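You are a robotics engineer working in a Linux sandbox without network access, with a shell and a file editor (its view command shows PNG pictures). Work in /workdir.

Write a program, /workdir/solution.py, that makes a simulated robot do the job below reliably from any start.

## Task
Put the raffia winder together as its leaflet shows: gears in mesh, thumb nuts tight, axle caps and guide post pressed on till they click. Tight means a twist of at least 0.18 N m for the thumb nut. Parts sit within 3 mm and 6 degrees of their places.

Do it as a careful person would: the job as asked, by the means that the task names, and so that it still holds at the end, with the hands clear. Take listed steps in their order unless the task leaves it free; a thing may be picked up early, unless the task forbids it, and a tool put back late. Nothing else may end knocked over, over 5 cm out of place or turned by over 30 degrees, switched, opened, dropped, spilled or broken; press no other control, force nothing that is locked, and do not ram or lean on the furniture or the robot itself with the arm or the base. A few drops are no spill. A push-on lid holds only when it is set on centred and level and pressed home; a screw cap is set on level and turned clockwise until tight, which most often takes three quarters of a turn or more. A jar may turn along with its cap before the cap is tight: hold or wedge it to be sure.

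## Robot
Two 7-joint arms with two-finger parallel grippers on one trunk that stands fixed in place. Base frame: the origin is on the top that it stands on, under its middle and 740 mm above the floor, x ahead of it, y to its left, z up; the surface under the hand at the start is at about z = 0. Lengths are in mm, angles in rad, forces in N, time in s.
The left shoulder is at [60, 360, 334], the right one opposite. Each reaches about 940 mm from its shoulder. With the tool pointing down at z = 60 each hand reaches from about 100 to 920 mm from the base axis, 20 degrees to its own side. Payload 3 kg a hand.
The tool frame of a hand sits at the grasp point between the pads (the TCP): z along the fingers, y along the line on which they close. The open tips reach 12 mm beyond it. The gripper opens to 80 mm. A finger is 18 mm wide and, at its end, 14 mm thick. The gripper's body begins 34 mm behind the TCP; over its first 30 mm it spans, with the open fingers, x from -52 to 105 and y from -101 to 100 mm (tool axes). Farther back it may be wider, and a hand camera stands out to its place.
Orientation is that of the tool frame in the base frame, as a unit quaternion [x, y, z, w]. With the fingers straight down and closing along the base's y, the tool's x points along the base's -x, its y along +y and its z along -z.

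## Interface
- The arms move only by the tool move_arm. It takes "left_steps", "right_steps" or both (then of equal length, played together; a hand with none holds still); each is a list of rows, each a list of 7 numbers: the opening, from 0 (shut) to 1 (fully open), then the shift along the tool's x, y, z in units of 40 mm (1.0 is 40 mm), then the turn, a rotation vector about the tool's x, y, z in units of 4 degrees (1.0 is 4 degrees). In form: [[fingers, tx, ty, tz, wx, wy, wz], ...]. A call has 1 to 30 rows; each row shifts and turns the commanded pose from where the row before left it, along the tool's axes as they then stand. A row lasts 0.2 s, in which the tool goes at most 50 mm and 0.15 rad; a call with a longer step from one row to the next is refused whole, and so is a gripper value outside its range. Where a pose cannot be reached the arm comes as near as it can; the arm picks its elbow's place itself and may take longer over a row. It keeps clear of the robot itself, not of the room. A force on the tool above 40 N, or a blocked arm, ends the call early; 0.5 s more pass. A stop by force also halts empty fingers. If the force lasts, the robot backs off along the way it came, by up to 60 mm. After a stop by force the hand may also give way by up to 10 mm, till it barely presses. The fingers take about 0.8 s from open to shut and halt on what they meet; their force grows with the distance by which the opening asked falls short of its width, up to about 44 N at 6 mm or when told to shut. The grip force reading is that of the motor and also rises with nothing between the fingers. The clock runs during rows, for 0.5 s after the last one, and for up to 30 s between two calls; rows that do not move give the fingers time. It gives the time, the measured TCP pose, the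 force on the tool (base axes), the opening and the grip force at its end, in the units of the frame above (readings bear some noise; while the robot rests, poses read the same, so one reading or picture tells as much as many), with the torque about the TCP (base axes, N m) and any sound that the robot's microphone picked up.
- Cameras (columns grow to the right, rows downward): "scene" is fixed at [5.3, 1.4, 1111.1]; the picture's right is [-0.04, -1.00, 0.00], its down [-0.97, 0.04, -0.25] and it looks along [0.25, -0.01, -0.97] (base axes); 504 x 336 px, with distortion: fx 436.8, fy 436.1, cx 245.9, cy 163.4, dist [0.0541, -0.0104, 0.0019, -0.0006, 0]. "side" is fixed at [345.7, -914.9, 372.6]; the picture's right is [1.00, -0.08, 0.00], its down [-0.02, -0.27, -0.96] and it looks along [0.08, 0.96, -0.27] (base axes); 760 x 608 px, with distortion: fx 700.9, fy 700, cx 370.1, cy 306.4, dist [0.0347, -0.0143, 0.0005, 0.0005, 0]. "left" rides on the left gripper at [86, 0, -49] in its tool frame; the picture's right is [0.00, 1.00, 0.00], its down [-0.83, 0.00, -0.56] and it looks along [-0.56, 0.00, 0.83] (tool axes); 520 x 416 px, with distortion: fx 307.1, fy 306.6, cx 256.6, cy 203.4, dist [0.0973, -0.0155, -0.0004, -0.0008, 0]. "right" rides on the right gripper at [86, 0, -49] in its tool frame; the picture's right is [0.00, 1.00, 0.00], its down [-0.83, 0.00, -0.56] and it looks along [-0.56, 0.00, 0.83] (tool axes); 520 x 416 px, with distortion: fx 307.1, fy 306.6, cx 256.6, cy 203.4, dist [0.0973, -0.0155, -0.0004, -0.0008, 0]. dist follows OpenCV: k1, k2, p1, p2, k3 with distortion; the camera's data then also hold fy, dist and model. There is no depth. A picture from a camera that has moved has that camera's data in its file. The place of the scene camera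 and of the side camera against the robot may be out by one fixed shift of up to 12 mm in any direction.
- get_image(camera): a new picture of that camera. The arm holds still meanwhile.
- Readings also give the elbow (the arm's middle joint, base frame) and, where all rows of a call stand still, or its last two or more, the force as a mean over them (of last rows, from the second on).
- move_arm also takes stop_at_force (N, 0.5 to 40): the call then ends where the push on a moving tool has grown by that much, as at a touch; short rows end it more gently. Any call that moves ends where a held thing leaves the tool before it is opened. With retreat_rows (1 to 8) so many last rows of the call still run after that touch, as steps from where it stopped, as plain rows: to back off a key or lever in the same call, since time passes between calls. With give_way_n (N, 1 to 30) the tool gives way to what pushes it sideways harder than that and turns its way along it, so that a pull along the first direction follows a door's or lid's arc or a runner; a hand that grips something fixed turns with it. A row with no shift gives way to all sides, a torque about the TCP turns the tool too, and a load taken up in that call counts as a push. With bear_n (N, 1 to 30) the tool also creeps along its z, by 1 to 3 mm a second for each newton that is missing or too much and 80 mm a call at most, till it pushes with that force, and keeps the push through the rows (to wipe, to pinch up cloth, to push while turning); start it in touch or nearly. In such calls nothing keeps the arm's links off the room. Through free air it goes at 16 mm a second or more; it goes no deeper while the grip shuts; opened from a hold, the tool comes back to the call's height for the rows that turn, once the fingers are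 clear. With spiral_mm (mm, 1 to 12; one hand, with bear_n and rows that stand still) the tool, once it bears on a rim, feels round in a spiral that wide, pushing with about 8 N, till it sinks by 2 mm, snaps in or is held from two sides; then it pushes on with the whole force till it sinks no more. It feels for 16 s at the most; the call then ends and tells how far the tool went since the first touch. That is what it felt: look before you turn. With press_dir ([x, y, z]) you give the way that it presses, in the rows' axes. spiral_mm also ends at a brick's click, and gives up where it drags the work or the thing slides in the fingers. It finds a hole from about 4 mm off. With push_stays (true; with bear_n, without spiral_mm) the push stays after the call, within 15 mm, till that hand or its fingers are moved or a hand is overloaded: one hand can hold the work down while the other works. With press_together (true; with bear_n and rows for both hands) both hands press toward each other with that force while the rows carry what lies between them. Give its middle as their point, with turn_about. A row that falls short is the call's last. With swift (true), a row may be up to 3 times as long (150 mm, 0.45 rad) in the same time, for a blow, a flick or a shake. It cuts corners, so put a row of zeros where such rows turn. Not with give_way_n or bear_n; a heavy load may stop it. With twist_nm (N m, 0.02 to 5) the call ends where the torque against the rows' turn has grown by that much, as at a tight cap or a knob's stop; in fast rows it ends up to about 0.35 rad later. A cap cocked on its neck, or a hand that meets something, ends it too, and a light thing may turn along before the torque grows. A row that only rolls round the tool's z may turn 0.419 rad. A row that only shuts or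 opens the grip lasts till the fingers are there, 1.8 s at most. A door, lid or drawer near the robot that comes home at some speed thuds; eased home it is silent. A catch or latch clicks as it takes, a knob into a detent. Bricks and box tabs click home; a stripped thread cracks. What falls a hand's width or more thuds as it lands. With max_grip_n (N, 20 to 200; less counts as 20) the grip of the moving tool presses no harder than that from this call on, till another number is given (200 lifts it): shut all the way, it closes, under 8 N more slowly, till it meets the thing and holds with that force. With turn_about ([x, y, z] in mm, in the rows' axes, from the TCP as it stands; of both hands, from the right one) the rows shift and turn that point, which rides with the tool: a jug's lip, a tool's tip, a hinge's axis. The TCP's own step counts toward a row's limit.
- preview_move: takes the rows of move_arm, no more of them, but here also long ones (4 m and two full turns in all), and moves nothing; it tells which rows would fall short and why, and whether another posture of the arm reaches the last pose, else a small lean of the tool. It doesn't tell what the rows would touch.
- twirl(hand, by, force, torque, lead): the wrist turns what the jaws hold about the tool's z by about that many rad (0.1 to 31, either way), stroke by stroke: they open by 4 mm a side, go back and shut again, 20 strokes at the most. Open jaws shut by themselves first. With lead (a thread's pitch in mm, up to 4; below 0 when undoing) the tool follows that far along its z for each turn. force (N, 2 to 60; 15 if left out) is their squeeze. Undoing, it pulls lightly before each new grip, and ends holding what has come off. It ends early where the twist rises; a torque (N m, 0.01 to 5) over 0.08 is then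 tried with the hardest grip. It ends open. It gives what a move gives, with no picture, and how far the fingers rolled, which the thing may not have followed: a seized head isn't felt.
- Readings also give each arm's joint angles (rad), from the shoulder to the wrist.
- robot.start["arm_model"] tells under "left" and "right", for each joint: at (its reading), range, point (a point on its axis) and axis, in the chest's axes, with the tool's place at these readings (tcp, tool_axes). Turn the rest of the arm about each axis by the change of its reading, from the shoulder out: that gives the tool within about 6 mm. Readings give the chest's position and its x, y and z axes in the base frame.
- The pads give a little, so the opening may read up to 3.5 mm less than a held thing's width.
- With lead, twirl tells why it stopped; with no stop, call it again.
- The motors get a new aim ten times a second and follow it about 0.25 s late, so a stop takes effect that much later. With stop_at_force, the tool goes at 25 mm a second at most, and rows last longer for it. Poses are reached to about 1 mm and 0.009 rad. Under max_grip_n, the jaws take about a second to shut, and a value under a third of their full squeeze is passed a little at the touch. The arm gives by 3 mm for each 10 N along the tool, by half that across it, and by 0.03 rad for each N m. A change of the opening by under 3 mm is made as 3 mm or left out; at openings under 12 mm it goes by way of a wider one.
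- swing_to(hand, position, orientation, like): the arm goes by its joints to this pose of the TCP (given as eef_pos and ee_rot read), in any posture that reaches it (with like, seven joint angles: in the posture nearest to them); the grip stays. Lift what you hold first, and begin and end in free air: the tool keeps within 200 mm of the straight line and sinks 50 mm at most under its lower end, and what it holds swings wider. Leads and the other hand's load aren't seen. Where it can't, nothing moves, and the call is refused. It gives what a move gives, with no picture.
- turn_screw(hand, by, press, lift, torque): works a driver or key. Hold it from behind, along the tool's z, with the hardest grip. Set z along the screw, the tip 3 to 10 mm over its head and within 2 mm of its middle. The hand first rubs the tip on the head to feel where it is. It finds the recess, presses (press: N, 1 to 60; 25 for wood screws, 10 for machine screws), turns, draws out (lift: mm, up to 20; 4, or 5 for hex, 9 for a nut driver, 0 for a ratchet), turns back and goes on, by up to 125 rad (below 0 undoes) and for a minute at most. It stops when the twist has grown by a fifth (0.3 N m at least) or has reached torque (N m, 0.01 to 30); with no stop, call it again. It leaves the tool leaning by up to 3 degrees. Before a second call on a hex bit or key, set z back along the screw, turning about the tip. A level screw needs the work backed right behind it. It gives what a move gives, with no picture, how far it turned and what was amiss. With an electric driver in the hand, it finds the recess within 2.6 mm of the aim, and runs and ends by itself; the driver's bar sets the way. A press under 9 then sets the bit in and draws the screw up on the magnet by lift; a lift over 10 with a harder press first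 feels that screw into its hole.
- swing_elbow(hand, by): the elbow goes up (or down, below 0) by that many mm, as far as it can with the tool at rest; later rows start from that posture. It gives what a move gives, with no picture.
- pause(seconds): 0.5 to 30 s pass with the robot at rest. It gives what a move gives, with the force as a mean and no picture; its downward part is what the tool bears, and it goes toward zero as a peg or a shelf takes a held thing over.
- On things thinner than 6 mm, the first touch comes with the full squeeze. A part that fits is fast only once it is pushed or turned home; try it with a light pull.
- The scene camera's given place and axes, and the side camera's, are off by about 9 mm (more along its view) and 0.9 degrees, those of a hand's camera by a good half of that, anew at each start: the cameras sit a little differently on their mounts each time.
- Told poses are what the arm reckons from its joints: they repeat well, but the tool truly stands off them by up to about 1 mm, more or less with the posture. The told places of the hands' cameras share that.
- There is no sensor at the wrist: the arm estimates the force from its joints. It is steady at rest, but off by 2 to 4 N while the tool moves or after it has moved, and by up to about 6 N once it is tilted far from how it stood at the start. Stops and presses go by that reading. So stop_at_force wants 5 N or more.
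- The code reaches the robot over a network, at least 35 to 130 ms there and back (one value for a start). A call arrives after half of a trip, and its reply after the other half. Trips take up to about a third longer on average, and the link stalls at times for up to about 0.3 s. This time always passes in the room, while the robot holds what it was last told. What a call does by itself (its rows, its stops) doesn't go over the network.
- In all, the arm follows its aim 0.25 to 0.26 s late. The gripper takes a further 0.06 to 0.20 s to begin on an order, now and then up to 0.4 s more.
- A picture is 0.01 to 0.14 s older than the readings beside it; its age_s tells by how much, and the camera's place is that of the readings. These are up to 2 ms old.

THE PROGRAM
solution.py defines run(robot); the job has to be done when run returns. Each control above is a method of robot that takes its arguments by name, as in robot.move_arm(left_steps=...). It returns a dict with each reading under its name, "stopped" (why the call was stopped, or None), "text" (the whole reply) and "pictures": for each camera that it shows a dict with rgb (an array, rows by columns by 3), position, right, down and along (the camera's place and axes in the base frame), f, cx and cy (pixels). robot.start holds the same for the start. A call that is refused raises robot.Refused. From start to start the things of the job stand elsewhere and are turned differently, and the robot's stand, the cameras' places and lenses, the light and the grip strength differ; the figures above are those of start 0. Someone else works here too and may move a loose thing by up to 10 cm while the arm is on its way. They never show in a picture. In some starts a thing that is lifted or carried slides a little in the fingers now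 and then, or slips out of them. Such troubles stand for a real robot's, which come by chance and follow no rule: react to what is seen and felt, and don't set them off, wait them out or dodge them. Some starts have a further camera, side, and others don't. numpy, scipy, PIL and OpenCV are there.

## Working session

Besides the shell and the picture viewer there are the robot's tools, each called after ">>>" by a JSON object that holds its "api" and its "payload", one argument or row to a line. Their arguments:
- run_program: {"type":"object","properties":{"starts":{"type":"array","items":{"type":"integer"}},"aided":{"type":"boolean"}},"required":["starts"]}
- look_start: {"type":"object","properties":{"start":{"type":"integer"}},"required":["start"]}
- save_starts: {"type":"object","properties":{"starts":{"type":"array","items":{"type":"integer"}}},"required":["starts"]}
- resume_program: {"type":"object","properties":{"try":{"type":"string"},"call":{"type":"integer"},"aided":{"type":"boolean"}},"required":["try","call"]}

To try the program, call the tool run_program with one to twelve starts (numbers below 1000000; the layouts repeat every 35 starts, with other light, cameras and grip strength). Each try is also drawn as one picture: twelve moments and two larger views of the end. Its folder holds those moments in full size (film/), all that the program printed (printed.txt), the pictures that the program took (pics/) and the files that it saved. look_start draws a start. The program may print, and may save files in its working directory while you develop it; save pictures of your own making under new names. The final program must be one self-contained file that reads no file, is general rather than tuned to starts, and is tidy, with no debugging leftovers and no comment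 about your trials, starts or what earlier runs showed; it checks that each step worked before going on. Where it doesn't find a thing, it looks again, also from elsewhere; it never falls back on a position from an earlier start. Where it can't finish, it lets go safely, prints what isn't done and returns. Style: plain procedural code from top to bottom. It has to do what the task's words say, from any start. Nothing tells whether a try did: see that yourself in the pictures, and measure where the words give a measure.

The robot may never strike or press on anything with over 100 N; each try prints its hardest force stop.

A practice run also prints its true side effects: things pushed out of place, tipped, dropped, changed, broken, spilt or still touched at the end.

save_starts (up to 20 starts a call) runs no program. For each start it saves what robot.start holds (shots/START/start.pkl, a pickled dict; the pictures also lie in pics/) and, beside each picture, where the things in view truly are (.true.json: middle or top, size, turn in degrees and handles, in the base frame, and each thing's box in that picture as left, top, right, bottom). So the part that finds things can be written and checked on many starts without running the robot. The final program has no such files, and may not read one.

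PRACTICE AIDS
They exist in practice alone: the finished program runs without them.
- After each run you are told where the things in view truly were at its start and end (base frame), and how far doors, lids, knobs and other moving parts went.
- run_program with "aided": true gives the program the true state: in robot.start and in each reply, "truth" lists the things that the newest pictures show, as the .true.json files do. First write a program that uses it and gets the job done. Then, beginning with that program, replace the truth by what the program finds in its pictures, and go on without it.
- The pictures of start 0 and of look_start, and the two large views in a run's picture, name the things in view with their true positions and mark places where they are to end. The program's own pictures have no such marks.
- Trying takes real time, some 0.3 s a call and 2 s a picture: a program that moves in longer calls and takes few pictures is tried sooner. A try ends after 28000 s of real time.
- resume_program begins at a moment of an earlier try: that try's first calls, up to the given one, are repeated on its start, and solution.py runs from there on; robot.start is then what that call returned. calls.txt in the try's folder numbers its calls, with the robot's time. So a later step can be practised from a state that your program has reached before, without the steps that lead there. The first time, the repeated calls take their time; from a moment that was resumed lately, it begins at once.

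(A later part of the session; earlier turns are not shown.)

```bash
cd /workdir; cat src/f_parts.py
```

```text
# ------------------------------------------------------------------------------- handling one part

def feasible(options):
    """The options whose cost, which comes first in each, is finite, the cheapest first."""
    return sorted((option for option in options if option[0] < np.inf), key=lambda option: option[0])


def standing(part):
    return lean_of(part['kind'], part['pose']) < 10 or part['kind'] == 'guard'


def holds_of(part):
    """The widths at which a part can be gripped, and where the fingertips go. A fallen one is held by its body."""
    kind, pose = part['kind'], part['pose']
    if standing(part):
        return [(SHAPES[kind]['hold'][0], pose[0] + SHAPES[kind]['hold'][1] * UP)]
    _, _, bottom, top, radius = solids(kind)[0]
    holds, lowest = [], max(bottom_of(kind, pose), 0) + 1.7
    for along, half in POST_HOLDS if kind == 'post' else [((bottom + top) / 2, radius)]:
        middle = placed(pose, [0, 0, along])
        holds.append((2 * half, middle - UP * min(8, middle[2] - lowest)))
    return holds


def hold_at(part, tool):
    return min(holds_of(part), key=lambda hold: np.linalg.norm((hold[1] - tool[0])[:2]))


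def load_of(part, tool):
    """A part as the fingers hold it from this pose: its grip, how far they shift it, and how wide they open."""
    position, axes = compose(inverse(tool), part['pose'])
    width, tips = hold_at(part, tool)
    shift = local(tool, tips)[1]
    return dict(kind=part['kind'], grip=(position - [0, shift, 0], axes), width=width, shift=abs(shift),
                opening=min(width + 12 + 2 * abs(shift), 80), standing=standing(part))


def guard_grips(pose):
    """Tool poses across the guard, with costs. Near the leaflet they are off its middle and rolled away."""
    pose = shifted(pose, UP * max(0, -pose[0][2]))
    lifting = mesh((5, 2.5, 0, -1), (0, 4), (0, 4, 8), range(-42, 43, 7), (90, -90))
    sliding = mesh([-0.5], (4, 8), [14], (-100, -42, -28, 28, 42, 100), (90, -90))
    for depth, roll, off, along, yaw in np.vstack([lifting, sliding]):
        sunk = depth + (22 + off / 2) * np.sin(np.radians(roll))
        tool = compose(pose, ([-off, along, TIPS - sunk], turn(y=-roll) @ tool_axes(yaw)))
        if lowest_corner(tool, hand_boxes(min(56 + 2 * off, 80))) > 0.5:
            firmness = abs(along) / 50 if off > ONLY_SLID else (along / 40) ** 2 + (5 - depth) ** 2 / 6
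            yield tool, firmness + roll / 4 + off / 8


def grips_of(part, tilts):
    """Tool poses from which a part can be gripped, with costs. A fallen one needs scope for tilting the tool."""
    kind, pose = part['kind'], part['pose']
    if kind == 'guard':
        yield from guard_grips(pose)
        return
    axis, stances = pose[1][:, 2], [(tilt, 0) for tilt in tilts] + [(0, -4), (0, 4), (tilts[-1], 4)]
    yaws = range(0, 360, 15) if abs(axis[2]) > 0.98 else np.degrees(np.arctan2(axis[1], axis[0])) + np.array([0, 180])
    for (_, tips), (tilt, off), yaw in itertools.product(holds_of(part), stances, yaws):
        axes, middle = tool_axes(yaw, tilt), np.array([off - 5 * np.sin(np.radians(tilt)), 0, 8])
        lowest = min(axes[2] @ ([x, 0, TIPS] - middle) for x in (-9, 9))
        left = min(lean_of(kind, (tips, tool_axes(0, end) @ axes.T @ pose[1])) for end in (-28, 55))
        cost = (tilt / 22) ** 2 if standing(part) else (left - max(lean_of(kind, pose) - 85, 0)) / 5
        yield (tips - lowest * UP - axes @ middle, axes), cost + abs(off) / 4


def backed_off(tool, distance=60):
    return shifted(tool, distance * unit(UP - tool[1][:, 2]))


def tool_at(seat, grip, lowest=0):
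    """The tool's pose for a part on its seat, or above that if the tool may go no lower."""
    tool = compose(seat, inverse(grip))
    return shifted(tool, UP * max(0, lowest - tool[0][2]))


def hover(seat, grip, job):
    """The tool's pose for a part that hangs above its seat, clear of the pin."""
    return compose(shifted(seat, UP * (job['tip'] + 14 - seat[0][2])), inverse(grip))


def seat_options(hand, load, job, cloud, known):
    """The job's seats that a load reaches, with their costs, the cheapest first."""
    options, opening = [], min(load['width'] + 8, 80)
    for seat in job['seats']:
        tool = tool_at(seat, load['grip'], job['lowest'])
        key = hand, *np.round(tool[0]), *np.round(tool[1].flat, 2)
        if key not in known:
            above = hover(seat, load['grip'], job)
            target, eye = local(state['kit'][hand], placed(above, [[0, 0, 0], CAMERA_PLACE]))
            known[key] = pose_cost(hand, tool, opening, cloud) + strain(hand, above) / 4
            known[key] += 2 * behind_shape('base', target[None], eye, 8)[0]
            known[key] += sum(pose_cost(hand, (tool[0], turn(z=swing) @ tool[1]), opening + 4, cloud) / 4
                              for swing in job.get('swing', ()))
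        options.append((known[key], seat))
    return feasible(options)


def tried(means, pose):
    """Whether a hand's grip, or a push, has been tried before from about this pose."""
    return any(means == other and np.linalg.norm(pose[0] - before[0]) < 12
               and np.linalg.norm(turn_vector(before[1].T @ pose[1])) < 7 for other, before in state['no good'])


def grip_options(part, tilts, without=()):
    """The hands and tool poses that can take a part, with their costs, the cheapest first."""
    cloud, options = cloud_of(all_things(*without)), []
    for (tool, cost), hand in itertools.product(grips_of(part, tilts), HANDS):
        if not tried(hand, tool) and strain(hand, backed_off(tool)) < np.inf:
            options.append((cost + pose_cost(hand, tool, load_of(part, tool)['opening'], cloud), hand, tool))
    return feasible(options)


def direct_plan(part, job, without=()):
    """The cost, hand and tool pose of the best grip that takes a part straight to its seat."""
    cloud, known, best = cloud_of(all_things(part, *without)), {}, (np.inf, None, None)
    tilts = job['tilts'] if standing(part) else ALL_TILTS
    for cost, hand, tool in grip_options(part, tilts, without) if standing(part) or part['kind'] == 'post' else ():
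        cost += 0.4 * state['parked'][hand]
        if cost < best[0]:
            seats = seat_options(hand, load_of(part, tool), job, cloud, known)
            if seats and cost + seats[0][0] < best[0]:
                best = cost + seats[0][0], hand, tool
    return best


def look_closely(part, view, tool):
    """Measures a part anew from nearby; gives the tool pose that follows it, or None if it lies otherwise."""
    kind, before, tips = part['kind'], part['pose'], hold_at(part, tool)[1]
    take_in(view)
    if kind not in LOOSE:
        others, free = all_things(part), kind in state['fallen'] and abs(bottom_of(kind, before)) > 0.3
        pose, _ = search_pose([view], kind, before, mesh(range(-4, 5), range(-4, 5), [0]), range(-2, 3), others)
        part['pose'], match = fit_pose([view], kind, pose, np.array([2, 2, 0.2 + free, free, free, 1]), others)
        if match < 0.2:
            forget(part)
            note_fall(kind, before[0])
    agreement = before[1][:, 2] @ part['pose'][1][:, 2]
    if all(other is not part for other in state['loose']) or (
            abs(agreement) if kind in EITHER_WAY_UP else agreement) < np.cos(np.radians(6)):
        return None
    if kind == 'guard':
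        return compose(part['pose'], compose(inverse(before), tool))
    return shifted(tool, hold_at(part, tool)[1] - tips)


def note_miss(part, hand, tool):
    """Notes a grip that has failed. A doubtful part that cannot be gripped is taken for something else."""
    state['no good'].append((hand, tool))
    part['misses'] = part.get('misses', 0) + 1
    if part['misses'] >= 3 and part['kind'] in LOOSE and part['score'] < SURE + 0.1:
        forget(part)
        state['fixed'].append(part)


def pick_up(part, hand, tool):
    """Looks at a part from nearby, grips it and lifts it; tells whether it is in the hand.

    A part that the fingers have to shift far is only slid to where the next grip can be a firm one.
    """
    load = load_of(part, tool)
    park(other_hand(hand), tool[0])
    if not travel(hand, backed_off(tool), load['opening']):
        state['no good'].append((hand, tool))
        return False
    tool = look_closely(part, look(hand), tool)
    if not tool or pose_cost(hand, tool, load['opening'], cloud_of(all_things())) == np.inf:
        return False
    touched = move(hand, [backed_off(tool, 40), tool], step=5, rest=1, stop_at_force=10)['stopped']
    if np.linalg.norm(tool_pose(hand)[0] - tool[0]) < (2.5 if touched else 5):
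        set_opening(hand, 0, max_grip_n=20 if part['kind'] in SOFT or load['shift'] > ONLY_SLID else 200)
    if not -5 < grip_width(hand) - load['width'] < 2:
        note_miss(part, hand, tool)
    elif load['shift'] > ONLY_SLID:
        part['pose'] = shifted(part['pose'], (compose(tool, load['grip'])[0] - part['pose'][0]) * [1, 1, 0])
    else:
        forget(part)
        state['load'][hand] = load_of(part, tool_pose(hand))
    if not state['load'][hand]:
        set_opening(hand, min(load['opening'], load['width'] + 12))
        move(hand, [backed_off(tool)], step=20)
        return False
    points, where = cloud_of(all_things())[0], (part['kind'], part['pose'])
    above = points[beside(*where, points) < 3, 2].max(initial=0) - bottom_of(*where)
    move(hand, [shifted(tool, UP * (above + 15)) if above > 30 else backed_off(tool)], step=20)
    return True


def check_grip(hand, view):
    """Looks how the held part sits, and whether it has slid or swung in the fingers; gives its outline's match."""
    load, tool = state['load'][hand], view['tool']
    kind, frame = load['kind'], turn(z=to_polar(hand, tool)[[0, 3]].sum())
    yaws = np.arange(-12, 12.1, 1.5) if 'teeth' in SHAPES[kind] else [0]
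    along, spin = 3 if kind == 'guard' else 0.8, 3 * ('period' in SHAPES[kind])
    shifts = mesh(np.linspace(-along, along, 9), [0], [0]) @ frame.T
    pose, _ = search_pose([view], kind, compose(tool, load['grip']), shifts, yaws)
    kept = fit_pose([view], kind, pose, np.array([along, 0.1, 0.3, 0, 0.1, spin]), frame=frame)
    swings = [compose((np.array([0, 0, 6]), turn(y=swing)), shifted(compose(inverse(tool), pose), [0, 0, -6]))
              for swing in np.arange(-10, 10.1, 2)]
    shifts = mesh(range(-3, 4), [0], np.arange(-9, 1.1, 0.5)) @ frame.T
    slid = max((search_pose([view], kind, compose(tool, grip), shifts) for grip in swings), key=lambda found: found[1])
    slid = fit_pose([view], kind, slid[0], np.array([1, 0.1, 1, 0.5, 2, spin]), frame=frame)
    pose, match = slid if load['standing'] and slid[1] > kept[1] + 0.12 else kept
    if match > 0.25:
        load['grip'] = compose(inverse(tool), pose)
    return match


def let_go(hand):
    """Opens the fingers; gives the part as it is left."""
    load = state['load'][hand]
    part = dict(kind=load['kind'], pose=compose(tool_pose(hand), load['grip']), score=1, eye=tool_pose(hand)[0])
    state['load'][hand] = None
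    set_opening(hand, min(load['width'] + 8, 80))
    return part


def rise(hand, clear_of):
    """Lifts the fingers well above the given height."""
    tool = tool_pose(hand)
    move(hand, [shifted(tool, UP * max(45, clear_of + 30 - tool[0][2]))], step=20, rest=1)


def spot_job(load, spot, cloud):
    """The job of leaving a part on a place of the table, turned any way that leaves room round it.

    A fallen part is tilted toward upright with the tool, as far as the hand clears the table with a small drop.
    The post, which cannot stand, is laid flat.
    """
    kind, options = load['kind'], []
    for axes in [tool_axes(0, tilt) @ load['grip'][1] for tilt in END_TILTS]:
        seat = resting(kind, spot, axes)
        drop = max(0, 3.5 - lowest_corner(tool_at(seat, load['grip']), hand_boxes(0)))
        options.append((abs(lean_of(kind, seat) - 90 * (kind == 'post')) + drop ** 2 / 8, axes, drop))
    _, axes, drop = (0, np.eye(3), 0) if load['standing'] else min(options, key=lambda option: option[0])
    seats = [shifted(resting(kind, spot, turn(z=yaw) @ axes), drop * UP) for yaw in range(0, 360, 15)]
    return dict(seats=[seat for seat in seats if beside(kind, seat, cloud[0]).min() > 20], spot=spot, lowest=0,
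                tip=16 + seats[0][0][2])


def best_spots(part, hand, load, toward, cost_after):
    """The cost of leaving a part on the free place that best suits what is to come, and the best few such jobs."""
    cloud = cloud_of(all_things(part))
    spots = mesh(range(120, 561, 20), range(-500, 501, 20), [0])
    room = cdist(spots[:, :2], cloud[0][:, :2]).min(1) + 1
    cramped = (70 / room) ** 2 * (1 if load['standing'] else 4)
    detour = cdist(spots, [part['pose'][0], toward]).sum(1) / 250
    options = []
    for i in np.argsort(detour + cramped):
        if len(options) < 12 and room[i] > 40 and on_free_table(spots[i]) and all(
                np.linalg.norm(spots[i] - job['spot']) > 55 for _, job in options):
            job = spot_job(load, spots[i], cloud)
            for cost, seat in seat_options(hand, load, job, cloud, {})[:1]:
                pose = seat if part['kind'] == 'post' else upright(spots[i], yaw_of(seat[1]))
                cost += cost_after(dict(part, pose=pose))
                options.append((cost + detour[i] / 2 + cramped[i] / 2 * (not load['standing']), job))
    options.sort(key=lambda option: option[0])
    return options[0][0] if options else np.inf, [job for _, job in options[:4]]


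def set_down(hand, jobs):
    """Leaves the held part on the first free place that it gets to, or else right below; tells which it was."""
    load, cloud = state['load'][hand], cloud_of(all_things())
    options = ((seat, job) for job in jobs for _, seat in seat_options(hand, load, job, cloud, {})[:2])
    seat = next((seat for seat, job in options if travel(hand, hover(seat, load['grip'], job))), None)
    if seat and load['standing']:
        check_grip(hand, look(hand))
    tool = tool_pose(hand)
    lowest = tool_at(seat, load['grip'])[0][2] - 2 if seat else TIPS
    move(hand, [shifted(tool, UP * (lowest - tool[0][2]))], step=4, stop_at_force=7)
    part = let_go(hand)
    if seat and load['standing'] and lean_of(load['kind'], part['pose']) < 15:
        state['loose'].append(dict(part, pose=upright(part['pose'][0] * [1, 1, 0], yaw_of(part['pose'][1]))))
    else:
        note_fall(load['kind'], tool[0])
    rise(hand, part['pose'][0][2] + height_of(load['kind']))
    return bool(seat)


def aside_plan(part, toward, cost_after):
    """The cost, hand, tool pose and jobs of the best way to stand a part elsewhere on the table."""
    options, best = grip_options(part, ALL_TILTS), (np.inf, None, None, None)
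    for hand in HANDS:
        for cost, _, tool in [option for option in options if option[1] == hand][:1 if standing(part) else 3]:
            if cost + 3 < best[0]:
                spot_cost, jobs = best_spots(part, hand, load_of(part, tool), toward, cost_after)
                best = min(best, (cost + spot_cost, hand, tool, jobs), key=lambda plan: plan[0])
    return best


def clear_away(part, place):
    """The plan that takes a part well away from a place."""
    return aside_plan(part, part['pose'][0], lambda left: (90 / (beside(left['kind'], left['pose'], place) + 1)) ** 4)


def next_move(kind, job):
    """The part to pick up next for a job, the hand, its pose, and the jobs of setting it down on the way, if any.

    A part that lies on the work comes first. One that no grip takes straight to its seat goes by way of the
    table, and one that is hemmed in is freed. If none is to be seen, it may lie under the guard.
    """
    parts = [part for part in loose(kind) if bottom_of(kind, part['pose']) > 8] or loose(kind)
    plans = [(*direct_plan(part, job), None, part) for part in parts] + [(np.inf, None, None, None, None)]
    for part in parts:
        if min(plan[0] for plan in plans) > GOOD_PLAN:
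            plan = aside_plan(part, job['seats'][0][0], lambda left: direct_plan(left, job, [part])[0])
            plans.append((*plan, part))
    for part, other in itertools.product(parts, state['loose']):
        if min(plan[0] for plan in plans) > 2 * GOOD_PLAN and other is not part and other['kind'] != 'post' and \
                beside(other['kind'], other['pose'], part['pose'][0]) < 110:
            for freed, _, _ in grip_options(part, ALL_TILTS, [other])[:1]:
                cost, *plan = clear_away(other, part['pose'][0])
                plans.append((cost + freed + (3 if standing(part) else 12), *plan, other))
    for guard in [guard for guard in loose('guard') if guard['pose'][0][2] > 8 and not parts]:
        state['last seen'][kind] = guard['pose'][0] * [1, 1, 0]
        plans.append((*clear_away(guard, guard['pose'][0]), guard))
    _, hand, tool, aside, part = min(plans, key=lambda plan: plan[0])
    return part if hand else None, hand, tool, aside


def blocked(part, points, shift):
    """Whether firm things are in the way of these points of a fallen part."""
    firm = cloud_of(state['fixed'] + state['fitted'])[0]
    firm = firm[np.abs(firm[:, 2] - bottom_of(part['kind'], part['pose']) - 14) < 12]
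    room = [cdist((points + share * shift)[:, :2], firm[:, :2]).min() for share in np.linspace(0, 1, 40)]
    return min(room) < min(holds_of(part)[0][0] / 2 - 4, room[0] - 2)


def pushes_of(part):
    """Where to push a fallen part, which way and how far: along its length to where it can be gripped, or round."""
    kind, pose = part['kind'], part['pose']
    middle, half, width = middle_of(kind, pose), half_length(kind, pose), holds_of(part)[0][0]
    own, along_base = unit(half * [1, 1, 0]), state['kit']['right'][1][:, 1]
    ways = [own] + [along_base * np.sign(own @ along_base)] * bool(abs(own @ along_base) > 0.96)
    for distance, sign, way in itertools.product(range(30, 271, 30), (1, -1), ways):
        shift = sign * (distance - 20) * way
        if not blocked(part, middle + np.outer([-1, 0, 1], half), shift) and grip_options(
                dict(part, pose=shifted(pose, shift)), ALL_TILTS, state['loose']):
            for aside in (0, 6, -6):
                yield middle - sign * half + aside * np.cross(UP, way), sign * way, distance
    for distance, along, sign in itertools.product((25, 12), (0.9, -0.9, 0.5, -0.5), (1, -1)):
        way, point = sign * np.cross(UP, own), middle + along * half
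        if not blocked(part, point[None], (distance - 6) * way):
            yield point - way * (width / 2 - 6), way, distance


def shove(part):
    """Pushes a fallen part out of a narrow place with the shut fingers; tells whether they have got at it."""
    cloud = cloud_of(all_things(part))
    for point, way, distance in pushes_of(part) if part['kind'] == 'guard' or not standing(part) else ():
        heading, options = np.degrees(np.arctan2(way[1], way[0])), []
        if tried('push', upright(point, heading)):
            continue
        for hand, yaw, tilt in itertools.product(HANDS, range(0, 360, 90), (0, -14, -22, 25, 45)):
            start = point - 24 * way, tool_axes(heading + yaw, tilt)
            start = shifted(start, UP * (point[2] - 1.2 - lowest_corner(start, hand_boxes(0)[-5:])))
            poses = [shifted(start, along * way) for along in np.linspace(0, distance + 12, 12)]
            if pose_cost(hand, start, 0, cloud) < np.inf:
                options.append((sum(pose_cost(hand, tool, 0, cloud) for tool in poses) + abs(tilt), hand, poses))
        for _, hand, poses in feasible(options)[:2]:
            park(other_hand(hand), point)
            if travel(hand, backed_off(poses[0]), 0):
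                if not move(hand, poses[:1], step=5, rest=1, stop_at_force=10)['stopped']:
                    move(hand, poses[-1:], step=5, stop_at_force=12)
                state['no good'].append(('push', upright(point, heading)))
                forget(part)
                note_fall(part['kind'], part['pose'][0] + tool_pose(hand)[0] - poses[0][0])
                move(hand, [backed_off(tool_pose(hand))], step=20)
                return True
    return False


def fetch(kind, job):
    """Gets a part into a hand, in a grip that suits its seat; gives the hand."""
    searched, pushes = False, 0
    for _ in range(30):
        while state['to find']:
            searched = state['to find'] == {kind}
            search_for([state['to find'].pop()])
        if not searched and not any(part['score'] > SURE for part in loose(kind)):
            search_for([kind])
        part, hand, tool, aside = next_move(kind, job)
        searched = bool(part) and part['kind'] != kind
        if not part:
            pushes += 1
            if pushes > 6 or not any(shove(part) for part in loose(kind)):
                raise Trouble(f'the {kind} cannot be gripped' if loose(kind) else f'no {kind} is to be seen')
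        elif pick_up(part, hand, tool):
            if not aside:
                return hand
            if not set_down(hand, aside):
                state['no good'].append((hand, tool))
            searched = False
    raise Trouble(f'the {kind} does not stay in the fingers')
```

```bash
cd /workdir; cat src/g_steps.py src/e_map.py
```

```text
# ------------------------------------------------------------------------------ fitting the parts

def job_for(place, height, yaws=range(0, 360, 15), along=None, **more):
    """Where a part is to sit: on the pin at this place of the base, its underside at this height."""
    top = PINS[place][1] if place in PINS else 18
    seats = [compose(state['kit']['right'], upright([0, along or place, height], yaw)) for yaw in yaws]
    return dict(seats=seats, tip=top, entry=top, lowest=top - PALM_ROOM, slack=3, tilts=(0, 12, 25)) | more


def seat_for(hand, seat):
    """A seat as the given hand finds it."""
    return compose(state['kit'][hand], compose(inverse(state['kit']['right']), seat))


def bring_over(hand, job):
    """Takes the held part to just above its pin and measures part and base there; gives the seat, or None."""
    load = state['load'][hand]
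    for _, seat in seat_options(hand, load, job, cloud_of(all_things()), {})[:5]:
        seat = seat_for(hand, seat)
        if travel(hand, hover(seat, load['grip'], job)):
            view = look(hand)
            check_grip(hand, view)
            held = dict(kind=load['kind'], pose=compose(view['tool'], load['grip']))
            kit, _ = fit_pose([view], 'base', state['kit'][hand], np.array([0.5, 0.5, 0.2, 0, 0, 0.1]),
                              state['fitted'] + state['loose'] + [held])
            return compose(kit, compose(inverse(state['kit'][hand]), seat))
    return None


def underside(hand):
    return placed(tool_pose(hand), state['load'][hand]['grip'][0])[2]


def lower(hand, seat, job):
    """Feels the held part down its pin, circling on the tip and turning on teeth or a square; tells if it is down."""
    grip, twists, spirals = state['load'][hand]['grip'], list(job.get('twists', ())), [2.5, 4]
    above = compose(shifted(seat, UP * (job['entry'] + 4 - seat[0][2])), inverse(grip))
    move(hand, [hover(seat, grip, job)], step=12)
    if not move(hand, [above], step=5, rest=1, stop_at_force=14)['stopped']:
        settle(hand, above)
    depth = tool_at(seat, grip, job['lowest'] + 1.5)[0][2]
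    while tool_pose(hand)[0][2] > depth + job['slack']:
        tool = tool_pose(hand)
        move(hand, [shifted(tool, UP * (depth - 1.5 - tool[0][2]))], step=3, stop_at_force=14)
        part = compose(tool_pose(hand), grip)
        if tool_pose(hand)[0][2] < depth + job['slack']:
            break
        if part[0][2] < job['entry'] - 4 and twists:
            lifted = [shifted(part, 3 * UP), (part[0] + 3 * UP, turn(z=twists.pop(0)) @ seat[1])]
            move(hand, [compose(pose, inverse(grip)) for pose in lifted], step=12, rest=1)
        elif spirals:
            move(hand, [], rest=2, bear_n=9, spiral_mm=spirals.pop(0), press_dir=(-UP @ tool[1]).tolist())
        else:
            move(hand, [shifted(tool_pose(hand), UP * (job['tip'] + 14 - underside(hand)))], step=10)
            return False
    return True


def rolls(opening, *angles):
    """Rows that only roll the tool; positive angles are clockwise from above."""
    return [[opening / 80, 0, 0, 0, 0, 0, angle / 4] for angle in angles]


def screw(hand, seat):
    """Spins a thumb nut down with a light grip, then turns it with a firm one; tells whether it has got tight.

    It is tight when the twist ends two strokes running.
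    """
    end = seat[0] + UP * (TIPS - 2), turn(z=-48) @ tool_pose(hand)[1]
    spin = 3 * (rolls(34, 0, -24, -24, -24, -24) + rolls(22.5, 0, 24, 24, 24, 24))
    regrip = rolls(34, 0, -24, -24, 0, 0, 6, 6, 0) + rolls(0, 0, 0, 0)
    state['opening'][hand], jams = 34, 0

    def play(rows, **options):
        stopped = str(call('move_arm', **{hand + '_steps': rows}, **options)['stopped'] or '')
        empty = grip_width(hand) < 15
        if stopped or options:
            set_opening(hand, 34)
            move(hand, [end])
        return 'empty' if empty else 'tight' if 'torque' in stopped else 'jammed' if stopped else 'free'

    if move(hand, [end], stop_at_force=20)['stopped']:
        return False
    for spins in (8, 1, 1, 1, 1, 1, 1, 2, 2):
        results = [play(spin) for _ in range(spins)]
        for _ in range(2):
            results += [play(regrip), play(rolls(0, *[3] * 8), twist_nm=TIGHT)]
        jams += results.count('jammed')
        if results.count('tight') == 2 or 'empty' in results or jams > 2:
            break
    return results.count('tight') == 2


def press(hand):
    """Presses the held cap or post on, the second time harder, until it clicks."""
    for force in (22, 34):
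        if not state['clicked']:
            move(hand, [shifted(tool_pose(hand), -20 * UP)], step=2, stop_at_force=force)
            move(hand, [], rest=2)


def push_home(hand, top):
    """Presses on the top of a cap or the post with the shut fingertips until it clicks."""
    cloud, now = cloud_of(all_things()), tool_pose(hand)[1]
    above = min(((top + UP * (TIPS + 20), tool_axes(yaw)) for yaw in range(0, 360, 15)), key=lambda pose: (
        pose_cost(hand, shifted(pose, -24 * UP), 0, cloud) + np.linalg.norm(turn_vector(now.T @ pose[1])) / 90))
    state['loose'].append(dict(kind='cap', pose=upright(top - height_of('cap') * UP)))
    arrived = travel(hand, above, 0)
    state['loose'].pop()
    for _ in range(2):
        if arrived and not state['clicked']:
            move(hand, [shifted(above, -42 * UP)], step=4, stop_at_force=39)
            move(hand, [above], step=10, rest=1)
    move(hand, [shifted(tool_pose(hand), 25 * UP)], step=20)
    set_opening(hand, 40)


def on_pin(view, kind, seat, rises):
    """The pose, so far above its seat, at which a view best shows a part on its pin, and its outline's match."""
    yaws = np.linspace(-180, 180, 9) / SHAPES[kind]['teeth'] if 'teeth' in SHAPES[kind] else [0]
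    pose, _ = search_pose([view], kind, seat, mesh([0], [0], rises), yaws, all_things())
    freedom = np.array([0.4, 0.4, 0.5, 0, 0, 4 * ('period' in SHAPES[kind])])
    return fit_pose([view], kind, pose, freedom, all_things())


def stuck_on_pin(view, kind, seat):
    """Whether a view shows a part that has stayed above its seat; if so, it is listed as one to be picked up."""
    pose, match = on_pin(view, kind, seat, range(5, 30))
    if match > SURE:
        state['loose'].append(dict(kind=kind, pose=pose, score=match, eye=view['camera'][0]))
        state['to find'].discard(kind)
    return match > SURE


def confirm(hand, kind, seat):
    """Looks whether a part sits on its seat, if need be also from elsewhere, and lists it as fitted if so."""
    views = []
    for side in (None, 0, -80):
        view = look(hand) if side is None else view_of(seat[0], 220, side, (0, -12, 12, 28))
        if view:
            views.append(view)
            pose, match = on_pin(view, kind, seat, range(-2, 3))
            higher, higher_match = on_pin(view, kind, seat, range(6, 19))
            if match > 0.25 and (match > higher_match - 0.1 or higher[0][2] < seat[0][2] + 4):
                state['fitted'].append(dict(kind=kind, pose=pose, score=match))
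                return True
    if not any(stuck_on_pin(view, kind, seat) for view in views):
        note_fall(kind, seat[0])
    return False


def put_back(hand):
    """Leaves whatever a hand holds on the nearest free place of the table."""
    load = state['load'][hand]
    if load:
        part = dict(kind=load['kind'], pose=compose(tool_pose(hand), load['grip']))
        set_down(hand, best_spots(part, hand, load, part['pose'][0], lambda left: 0)[1])


def deliver(hand, job):
    """Takes the held part down its pin and lets go; gives where it is, or None if it has had to be put back."""
    for _ in range(2):
        seat = bring_over(hand, job)
        if seat and lower(hand, seat, job):
            if state['load'][hand]['kind'] in PRESSED:
                press(hand)
            return upright(seat[0], yaw_of(let_go(hand)['pose'][1]))
    put_back(hand)
    return None


def caught_by_pin(hand, load, job):
    """The seat of a part that has slipped right above its pin and dropped onto it, or None."""
    seat = seat_for(hand, job['seats'][0])
    if np.linalg.norm((compose(tool_pose(hand), load['grip'])[0] - seat[0])[:2]) < 8:
        set_opening(hand, min(load['width'] + 8, 80))
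        rise(hand, job['tip'])
        view = look(hand)
        if on_pin(view, load['kind'], seat, range(-2, 3))[1] > SURE:
            state['to find'].discard(load['kind'])
            return seat
        stuck_on_pin(view, load['kind'], seat)
    return None


def install(kind, job):
    """One attempt to take a part from the table to its seat; tells whether it sits there."""
    hand = fetch(kind, job)
    state['clicked'], load = False, state['load'][hand]
    try:
        seat = deliver(hand, job)
    except Slip:
        seat = caught_by_pin(hand, load, job)
        if not seat:
            raise
    if not seat:
        return False
    tight = kind != 'nut' or screw(hand, seat)
    rise(hand, max(job['tip'], seat[0][2] + height_of(kind)))
    seat = shifted(seat, -UP * job.get('sinks', 0))
    if kind in PRESSED and not state['clicked']:
        push_home(hand, seat[0] + UP * height_of(kind))
    if not confirm(hand, kind, seat):
        return False
    if not tight or kind in PRESSED and not state['clicked']:
        raise Trouble(f'the {kind} does not ' + ('click' if tight else 'get tight'))
    return True


def fit(kind, job):
    """Fits a part, beginning anew if it jams or is lost on the way."""
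    for _ in range(8):
        try:
            if install(kind, job):
                return
        except Slip as slip:
            print(f'Looking for it again: {slip}.')
    raise Trouble(f'the {kind} does not get to its seat')


def yaw_on_base(kind):
    part = next(part for part in state['fitted'] if part['kind'] == kind)
    return yaw_of(state['kit']['right'][1].T @ part['pose'][1])


def meshing_yaws(kind, neighbour):
    """The yaws at which a gear's gaps take the teeth of the gear before it."""
    own, other = (360 / SHAPES[gear]['teeth'] for gear in (kind, neighbour))
    phase = (yaw_on_base(neighbour) + 90) / other
    return 90 + (0.5 - phase + np.arange(SHAPES[kind]['teeth'])) * own


def job_of(kind, place):
    if kind in ('bush', 'spool'):
        return job_for(place, 18)
    if kind == 'small gear':
        return job_for(place, 28, [90, -90])
    if kind == 'middle gear':
        return job_for(place, 28, meshing_yaws(kind, 'small gear'), twists=(2.5, -2.5, 5, -5, 7.5, -7.5, 10, -10))
    if kind == 'large gear':
        yaws = [yaw for yaw in meshing_yaws(kind, 'middle gear') if abs(wrap(yaw, 90)) <= 9]
        return job_for(place, 28, yaws, twists=(2, -2, 4, -4, 6, -6, 8, -8))
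    if kind == 'pillar':
        return job_for(place, 18, entry=52.5)
    if kind == 'guard':
        return job_for(place, 46, [0], along=-53, entry=52.5, lowest=0)
    if kind == 'nut':
        return job_for(place, 58, tilts=(0,), swing=(-48, 48), slack=1.6, sinks=6)
    if kind == 'wheel':
        return job_for(place, 53.7, [-90 + wrap(yaw_on_base('large gear'), 90)], twists=(2, -2, 4, -4, 6, -6))
    if kind == 'reel':
        return job_for(place, 53.5, entry=126, twists=(12, 24, 36, 48, 60, 72, 84))
    if kind == 'core':
        return job_for(place, 59, entry=106)
    if kind == 'flange':
        return job_for(place, 107)
    if kind == 'cap':
        return job_for(place, PINS[place][1] - 8, tilts=(0,), lowest=0, sinks=4.5)
    return job_for(place, 4, tilts=(0,), entry=13, sinks=4)


STEPS = [('bush', TALL_AXLE), ('bush', SHORT_AXLE), ('bush', MEDIUM_AXLE), ('small gear', TALL_AXLE),
         ('middle gear', SHORT_AXLE), ('large gear', MEDIUM_AXLE), ('pillar', NEAR_STUD), ('pillar', FAR_STUD),
         ('guard', TALL_AXLE), ('nut', FAR_STUD), ('nut', NEAR_STUD), ('wheel', MEDIUM_AXLE), ('reel', TALL_AXLE),
         ('core', TALL_AXLE), ('flange', TALL_AXLE), ('cap', TALL_AXLE), ('cap', MEDIUM_AXLE), ('spool', WOODEN_PIN),
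         ('post', POST_HOLE)]


def begin(robot):
    state.clear()
    state.update({'robot': robot, 'reading': robot.start, 'fitted': [], 'last seen': {}, 'no good': [], 'mount': {},
                  'fix': dict.fromkeys(HANDS, np.zeros(6)), 'opening': dict.fromkeys(HANDS, 80), 'clicked': False,
                  'load': dict.fromkeys(HANDS), 'parked': dict.fromkeys(HANDS, False), 'fallen': set(),
                  'to find': set()})
    for hand in HANDS:
        state['mount'][hand] = compose(inverse(tool_pose(hand)), make_view(robot.start['pictures'][hand])['told'])


def run(robot):
    begin(robot)
    try:
        survey()
        for kind, place in STEPS:
            fit(kind, job_of(kind, place))
        print('The winder is put together.')
    except (Trouble, robot.Refused) as trouble:
        print(f'Stopped: {trouble}. Not fitted:', ', '.join(kind for kind, _ in STEPS[len(state['fitted']):]))
    for hand, action in itertools.product(HANDS, (put_back, park)):
        try:
            action(hand)
        except (Trouble, robot.Refused) as trouble:
            print(f'While clearing the {hand} hand: {trouble}.')


# ------------------------------------------------------------------------ keeping track of things

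def loose(kind):
    """The loose parts of a kind that are known, the surest first and no more than there can be."""
    fitted = sum(part['kind'] == kind for part in state['fitted'])
    parts = sorted((part for part in state['loose'] if part['kind'] == kind), key=lambda part: -part['score'])
    return parts[:LOOSE.get(kind, 1) - fitted]


def missing(kind):
    held = [load for load in state['load'].values() if load]
    return LOOSE.get(kind, 1) - len(loose(kind)) - sum(part['kind'] == kind for part in state['fitted'] + held)


def forget(part):
    for name in ('loose', 'fitted'):
        state[name] = [other for other in state[name] if other is not part]
    state['last seen'][part['kind']] = part['pose'][0] * [1, 1, 0]


def on_free_table(place):
    """Whether a place lies in the kit's part of the table, and not under the base or the guard."""
    x, y, _ = local(state['kit']['right'], place)
    covers = [thing for thing in all_things() if thing['kind'] in ('base', 'guard')]
    return -400 < x < WALL[0] and abs(y) < 580 and not level_at(place, covers)


def take_in(view):
    """Brings the list of loose parts up to date with a view."""
    eye = view['camera'][0]
    for part in [part for part in state['loose'] if part['kind'] in LOOSE]:
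        others = all_things(part)
        if edges_in(view, part['kind'], part['pose'], others)[2] > 0.8:
            pose, score = examine(view, part['kind'], part['pose'], others)
            nearer = np.linalg.norm(eye - pose[0]) < max(230, np.linalg.norm(part['eye'] - pose[0]))
            still_there = part['score'] > SURE and np.linalg.norm(pose[0] - part['pose'][0]) < 2
            if nearer and score < DOUBTFUL - 0.15 * still_there:
                forget(part)
            elif nearer or score > part['score']:
                part.update(pose=pose, score=max(score, part['score'] * still_there), eye=eye)
    parts = [part for part in state['loose'] if part['kind'] in LOOSE]
    for thing in sightings(view, [kind for kind in LOOSE if loose(kind) or missing(kind)], all_things(*parts)):
        kind, pose = thing['kind'], thing['pose']
        if (bottom_of(kind, pose) > 3 or on_free_table(middle_of(kind, pose))) and not any(
                part['kind'] == kind and explained(thing, part) for part in parts):
            parts.append(thing)
    state['loose'] = [part for part in state['loose'] if part['kind'] not in LOOSE] + without_rivals(parts)
    state['loose'] = [part for part in state['loose']
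                      if part['score'] > SURE + 0.1 or any(part is other for other in loose(part['kind']))]


def view_of(target, distance, side=0, tilts=(28, 42, 12, 55)):
    """A view of a place on the table, by whichever hand gets there, if possible turned to a side by that angle."""
    for hand in sorted(HANDS, key=lambda hand: np.linalg.norm(target - SHOULDER[hand])):
        bearing = to_polar(hand, upright(target))[0]
        yaws = sorted((0, -40, 40, -80, 80), key=lambda yaw: abs(yaw - side))
        view = look_from(hand, [viewpoint(target, distance, bearing + yaw, tilt) for yaw in yaws for tilt in tilts])
        if view:
            return view
    return None


def search_long(kind):
    """Looks from three sides at once for the guard or the post, round where it was last seen."""
    best, find = (None, DOUBTFUL), find_post if kind == 'post' else find_guard
    for place in state['last seen'][kind] + mesh([0, -130], [0, -150, 150], [0]) @ state['kit']['right'][1].T:
        views = [view_of(place, 300)] + [view_of(place, 260, side, (0, 12, 28)) for side in (-80, 80)]
        views = [view for view in views if view]
        if len(views) > 1:
            best = max(best, find(views, place, all_things()), key=lambda found: found[1])
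        if best[1] > SURE - 0.05:
            break
    if best[0]:
        state['loose'].append(dict(kind=kind, pose=best[0], score=1))


def search_for(kinds):
    """Looks closely at doubtful parts, round where missing ones were last seen, and then all over the table."""
    def doubtful():
        return [part for kind in kinds for part in loose(kind) if part['score'] < SURE]

    if kinds[0] in HOMES:
        search_long(kinds[0])
        return
    last = [state['last seen'][kind] for kind in kinds if kind in state['last seen']]
    grid = np.vstack([mesh([-260, -30], [-420, -210, 0, 210, 420], [0]), mesh([190], [-400, 400], [0])])
    grid = sorted(placed(state['kit']['right'], grid), key=lambda at: np.linalg.norm(at - last[0]) if last else at[1])
    looks = [(place, 240, side) for place in last for side in (0, -70, 70)]
    looks += [(place, distance, side) for distance, side in ((300, 0), (240, 70), (240, -70)) for place in grid]
    while True:
        part = next((part for part in doubtful() if part.get('looks', 0) < 2), None)
        if part:
            view = view_of(part['pose'][0], 190, 70 * part.get('looks', 0))
            part['looks'] = part.get('looks', 0) + 1
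        elif looks and (doubtful() or any(missing(kind) for kind in kinds)):
            view = view_of(*looks.pop(0))
        else:
            return
        if view:
            take_in(view)


def set_kit(kit, leaflet):
    state['kit'] = dict.fromkeys(HANDS, kit)
    state['fixed'] = fixtures(kit, leaflet)
    state['loose'] = [dict(kind=kind, pose=compose(kit, upright(place)), score=1) for kind, place in HOMES.items()]


def survey():
    """Finds the base and the leaflet, calibrates the hand cameras and lists the loose parts."""
    kit, _ = find_base([make_view(state['robot'].start['pictures']['scene'])], [380, 0], 400, range(-88, 90, 4))
    set_kit(kit, compose(kit, upright([150, 0, 0])))
    for hand in HANDS:
        if local(kit, tool_pose(hand)[0])[0] > WALL[0] - 110:
            move(hand, [shifted(tool_pose(hand), -80 * kit[1][:, 0])])
    views = [view for view in (view_of(place, 390) for place in placed(kit, ROUND_THE_BASE)) if view]
    kit, match = find_base(views, kit[0], 60, yaw_of(kit[1]) + np.arange(-6, 7))
    if match < 0.4:
        raise Trouble('the base is not to be seen')
    set_kit(kit, find_leaflet(views, kit))
    kits = {}
    for hand in HANDS[::-1]:
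        state['fix'][hand], kits[hand], close = calibrate_hand(hand, kit)
        views += close
    views = [corrected(view, state['fix'][view['hand']]) for view in views]
    set_kit(kits['right'], find_leaflet(views, kits['right']))
    state['kit'] = kits
    for view in views:
        take_in(view)
    search_for(list(LOOSE))


def calibrate_hand(hand, kit):
    """Looks at the base from several sides; gives the camera's fix, the kit's pose and the views."""
    views = []
    for yaw, along in ((-90, 0), (-45, -40), (0, -110), (0, 110), (45, 40), (90, 0)):
        poses = [viewpoint(placed(kit, [0, y, 30]), distance, yaw_of(kit[1]) + yaw, tilt)
                 for y in (along, along + 70 * SIDE[hand], along - 70 * SIDE[hand])
                 for distance, tilt in ((235, 0), (260, 12))]
        views.append(look_from(hand, poses))
    views = [view for view in views if view]
    fix, kit, match = calibrate(views, kit) if len(views) >= 3 else (None, None, 0)
    if match < 0.4:
        raise Trouble(f'the {hand} camera does not make out the base')
    return fix, kit, views
```

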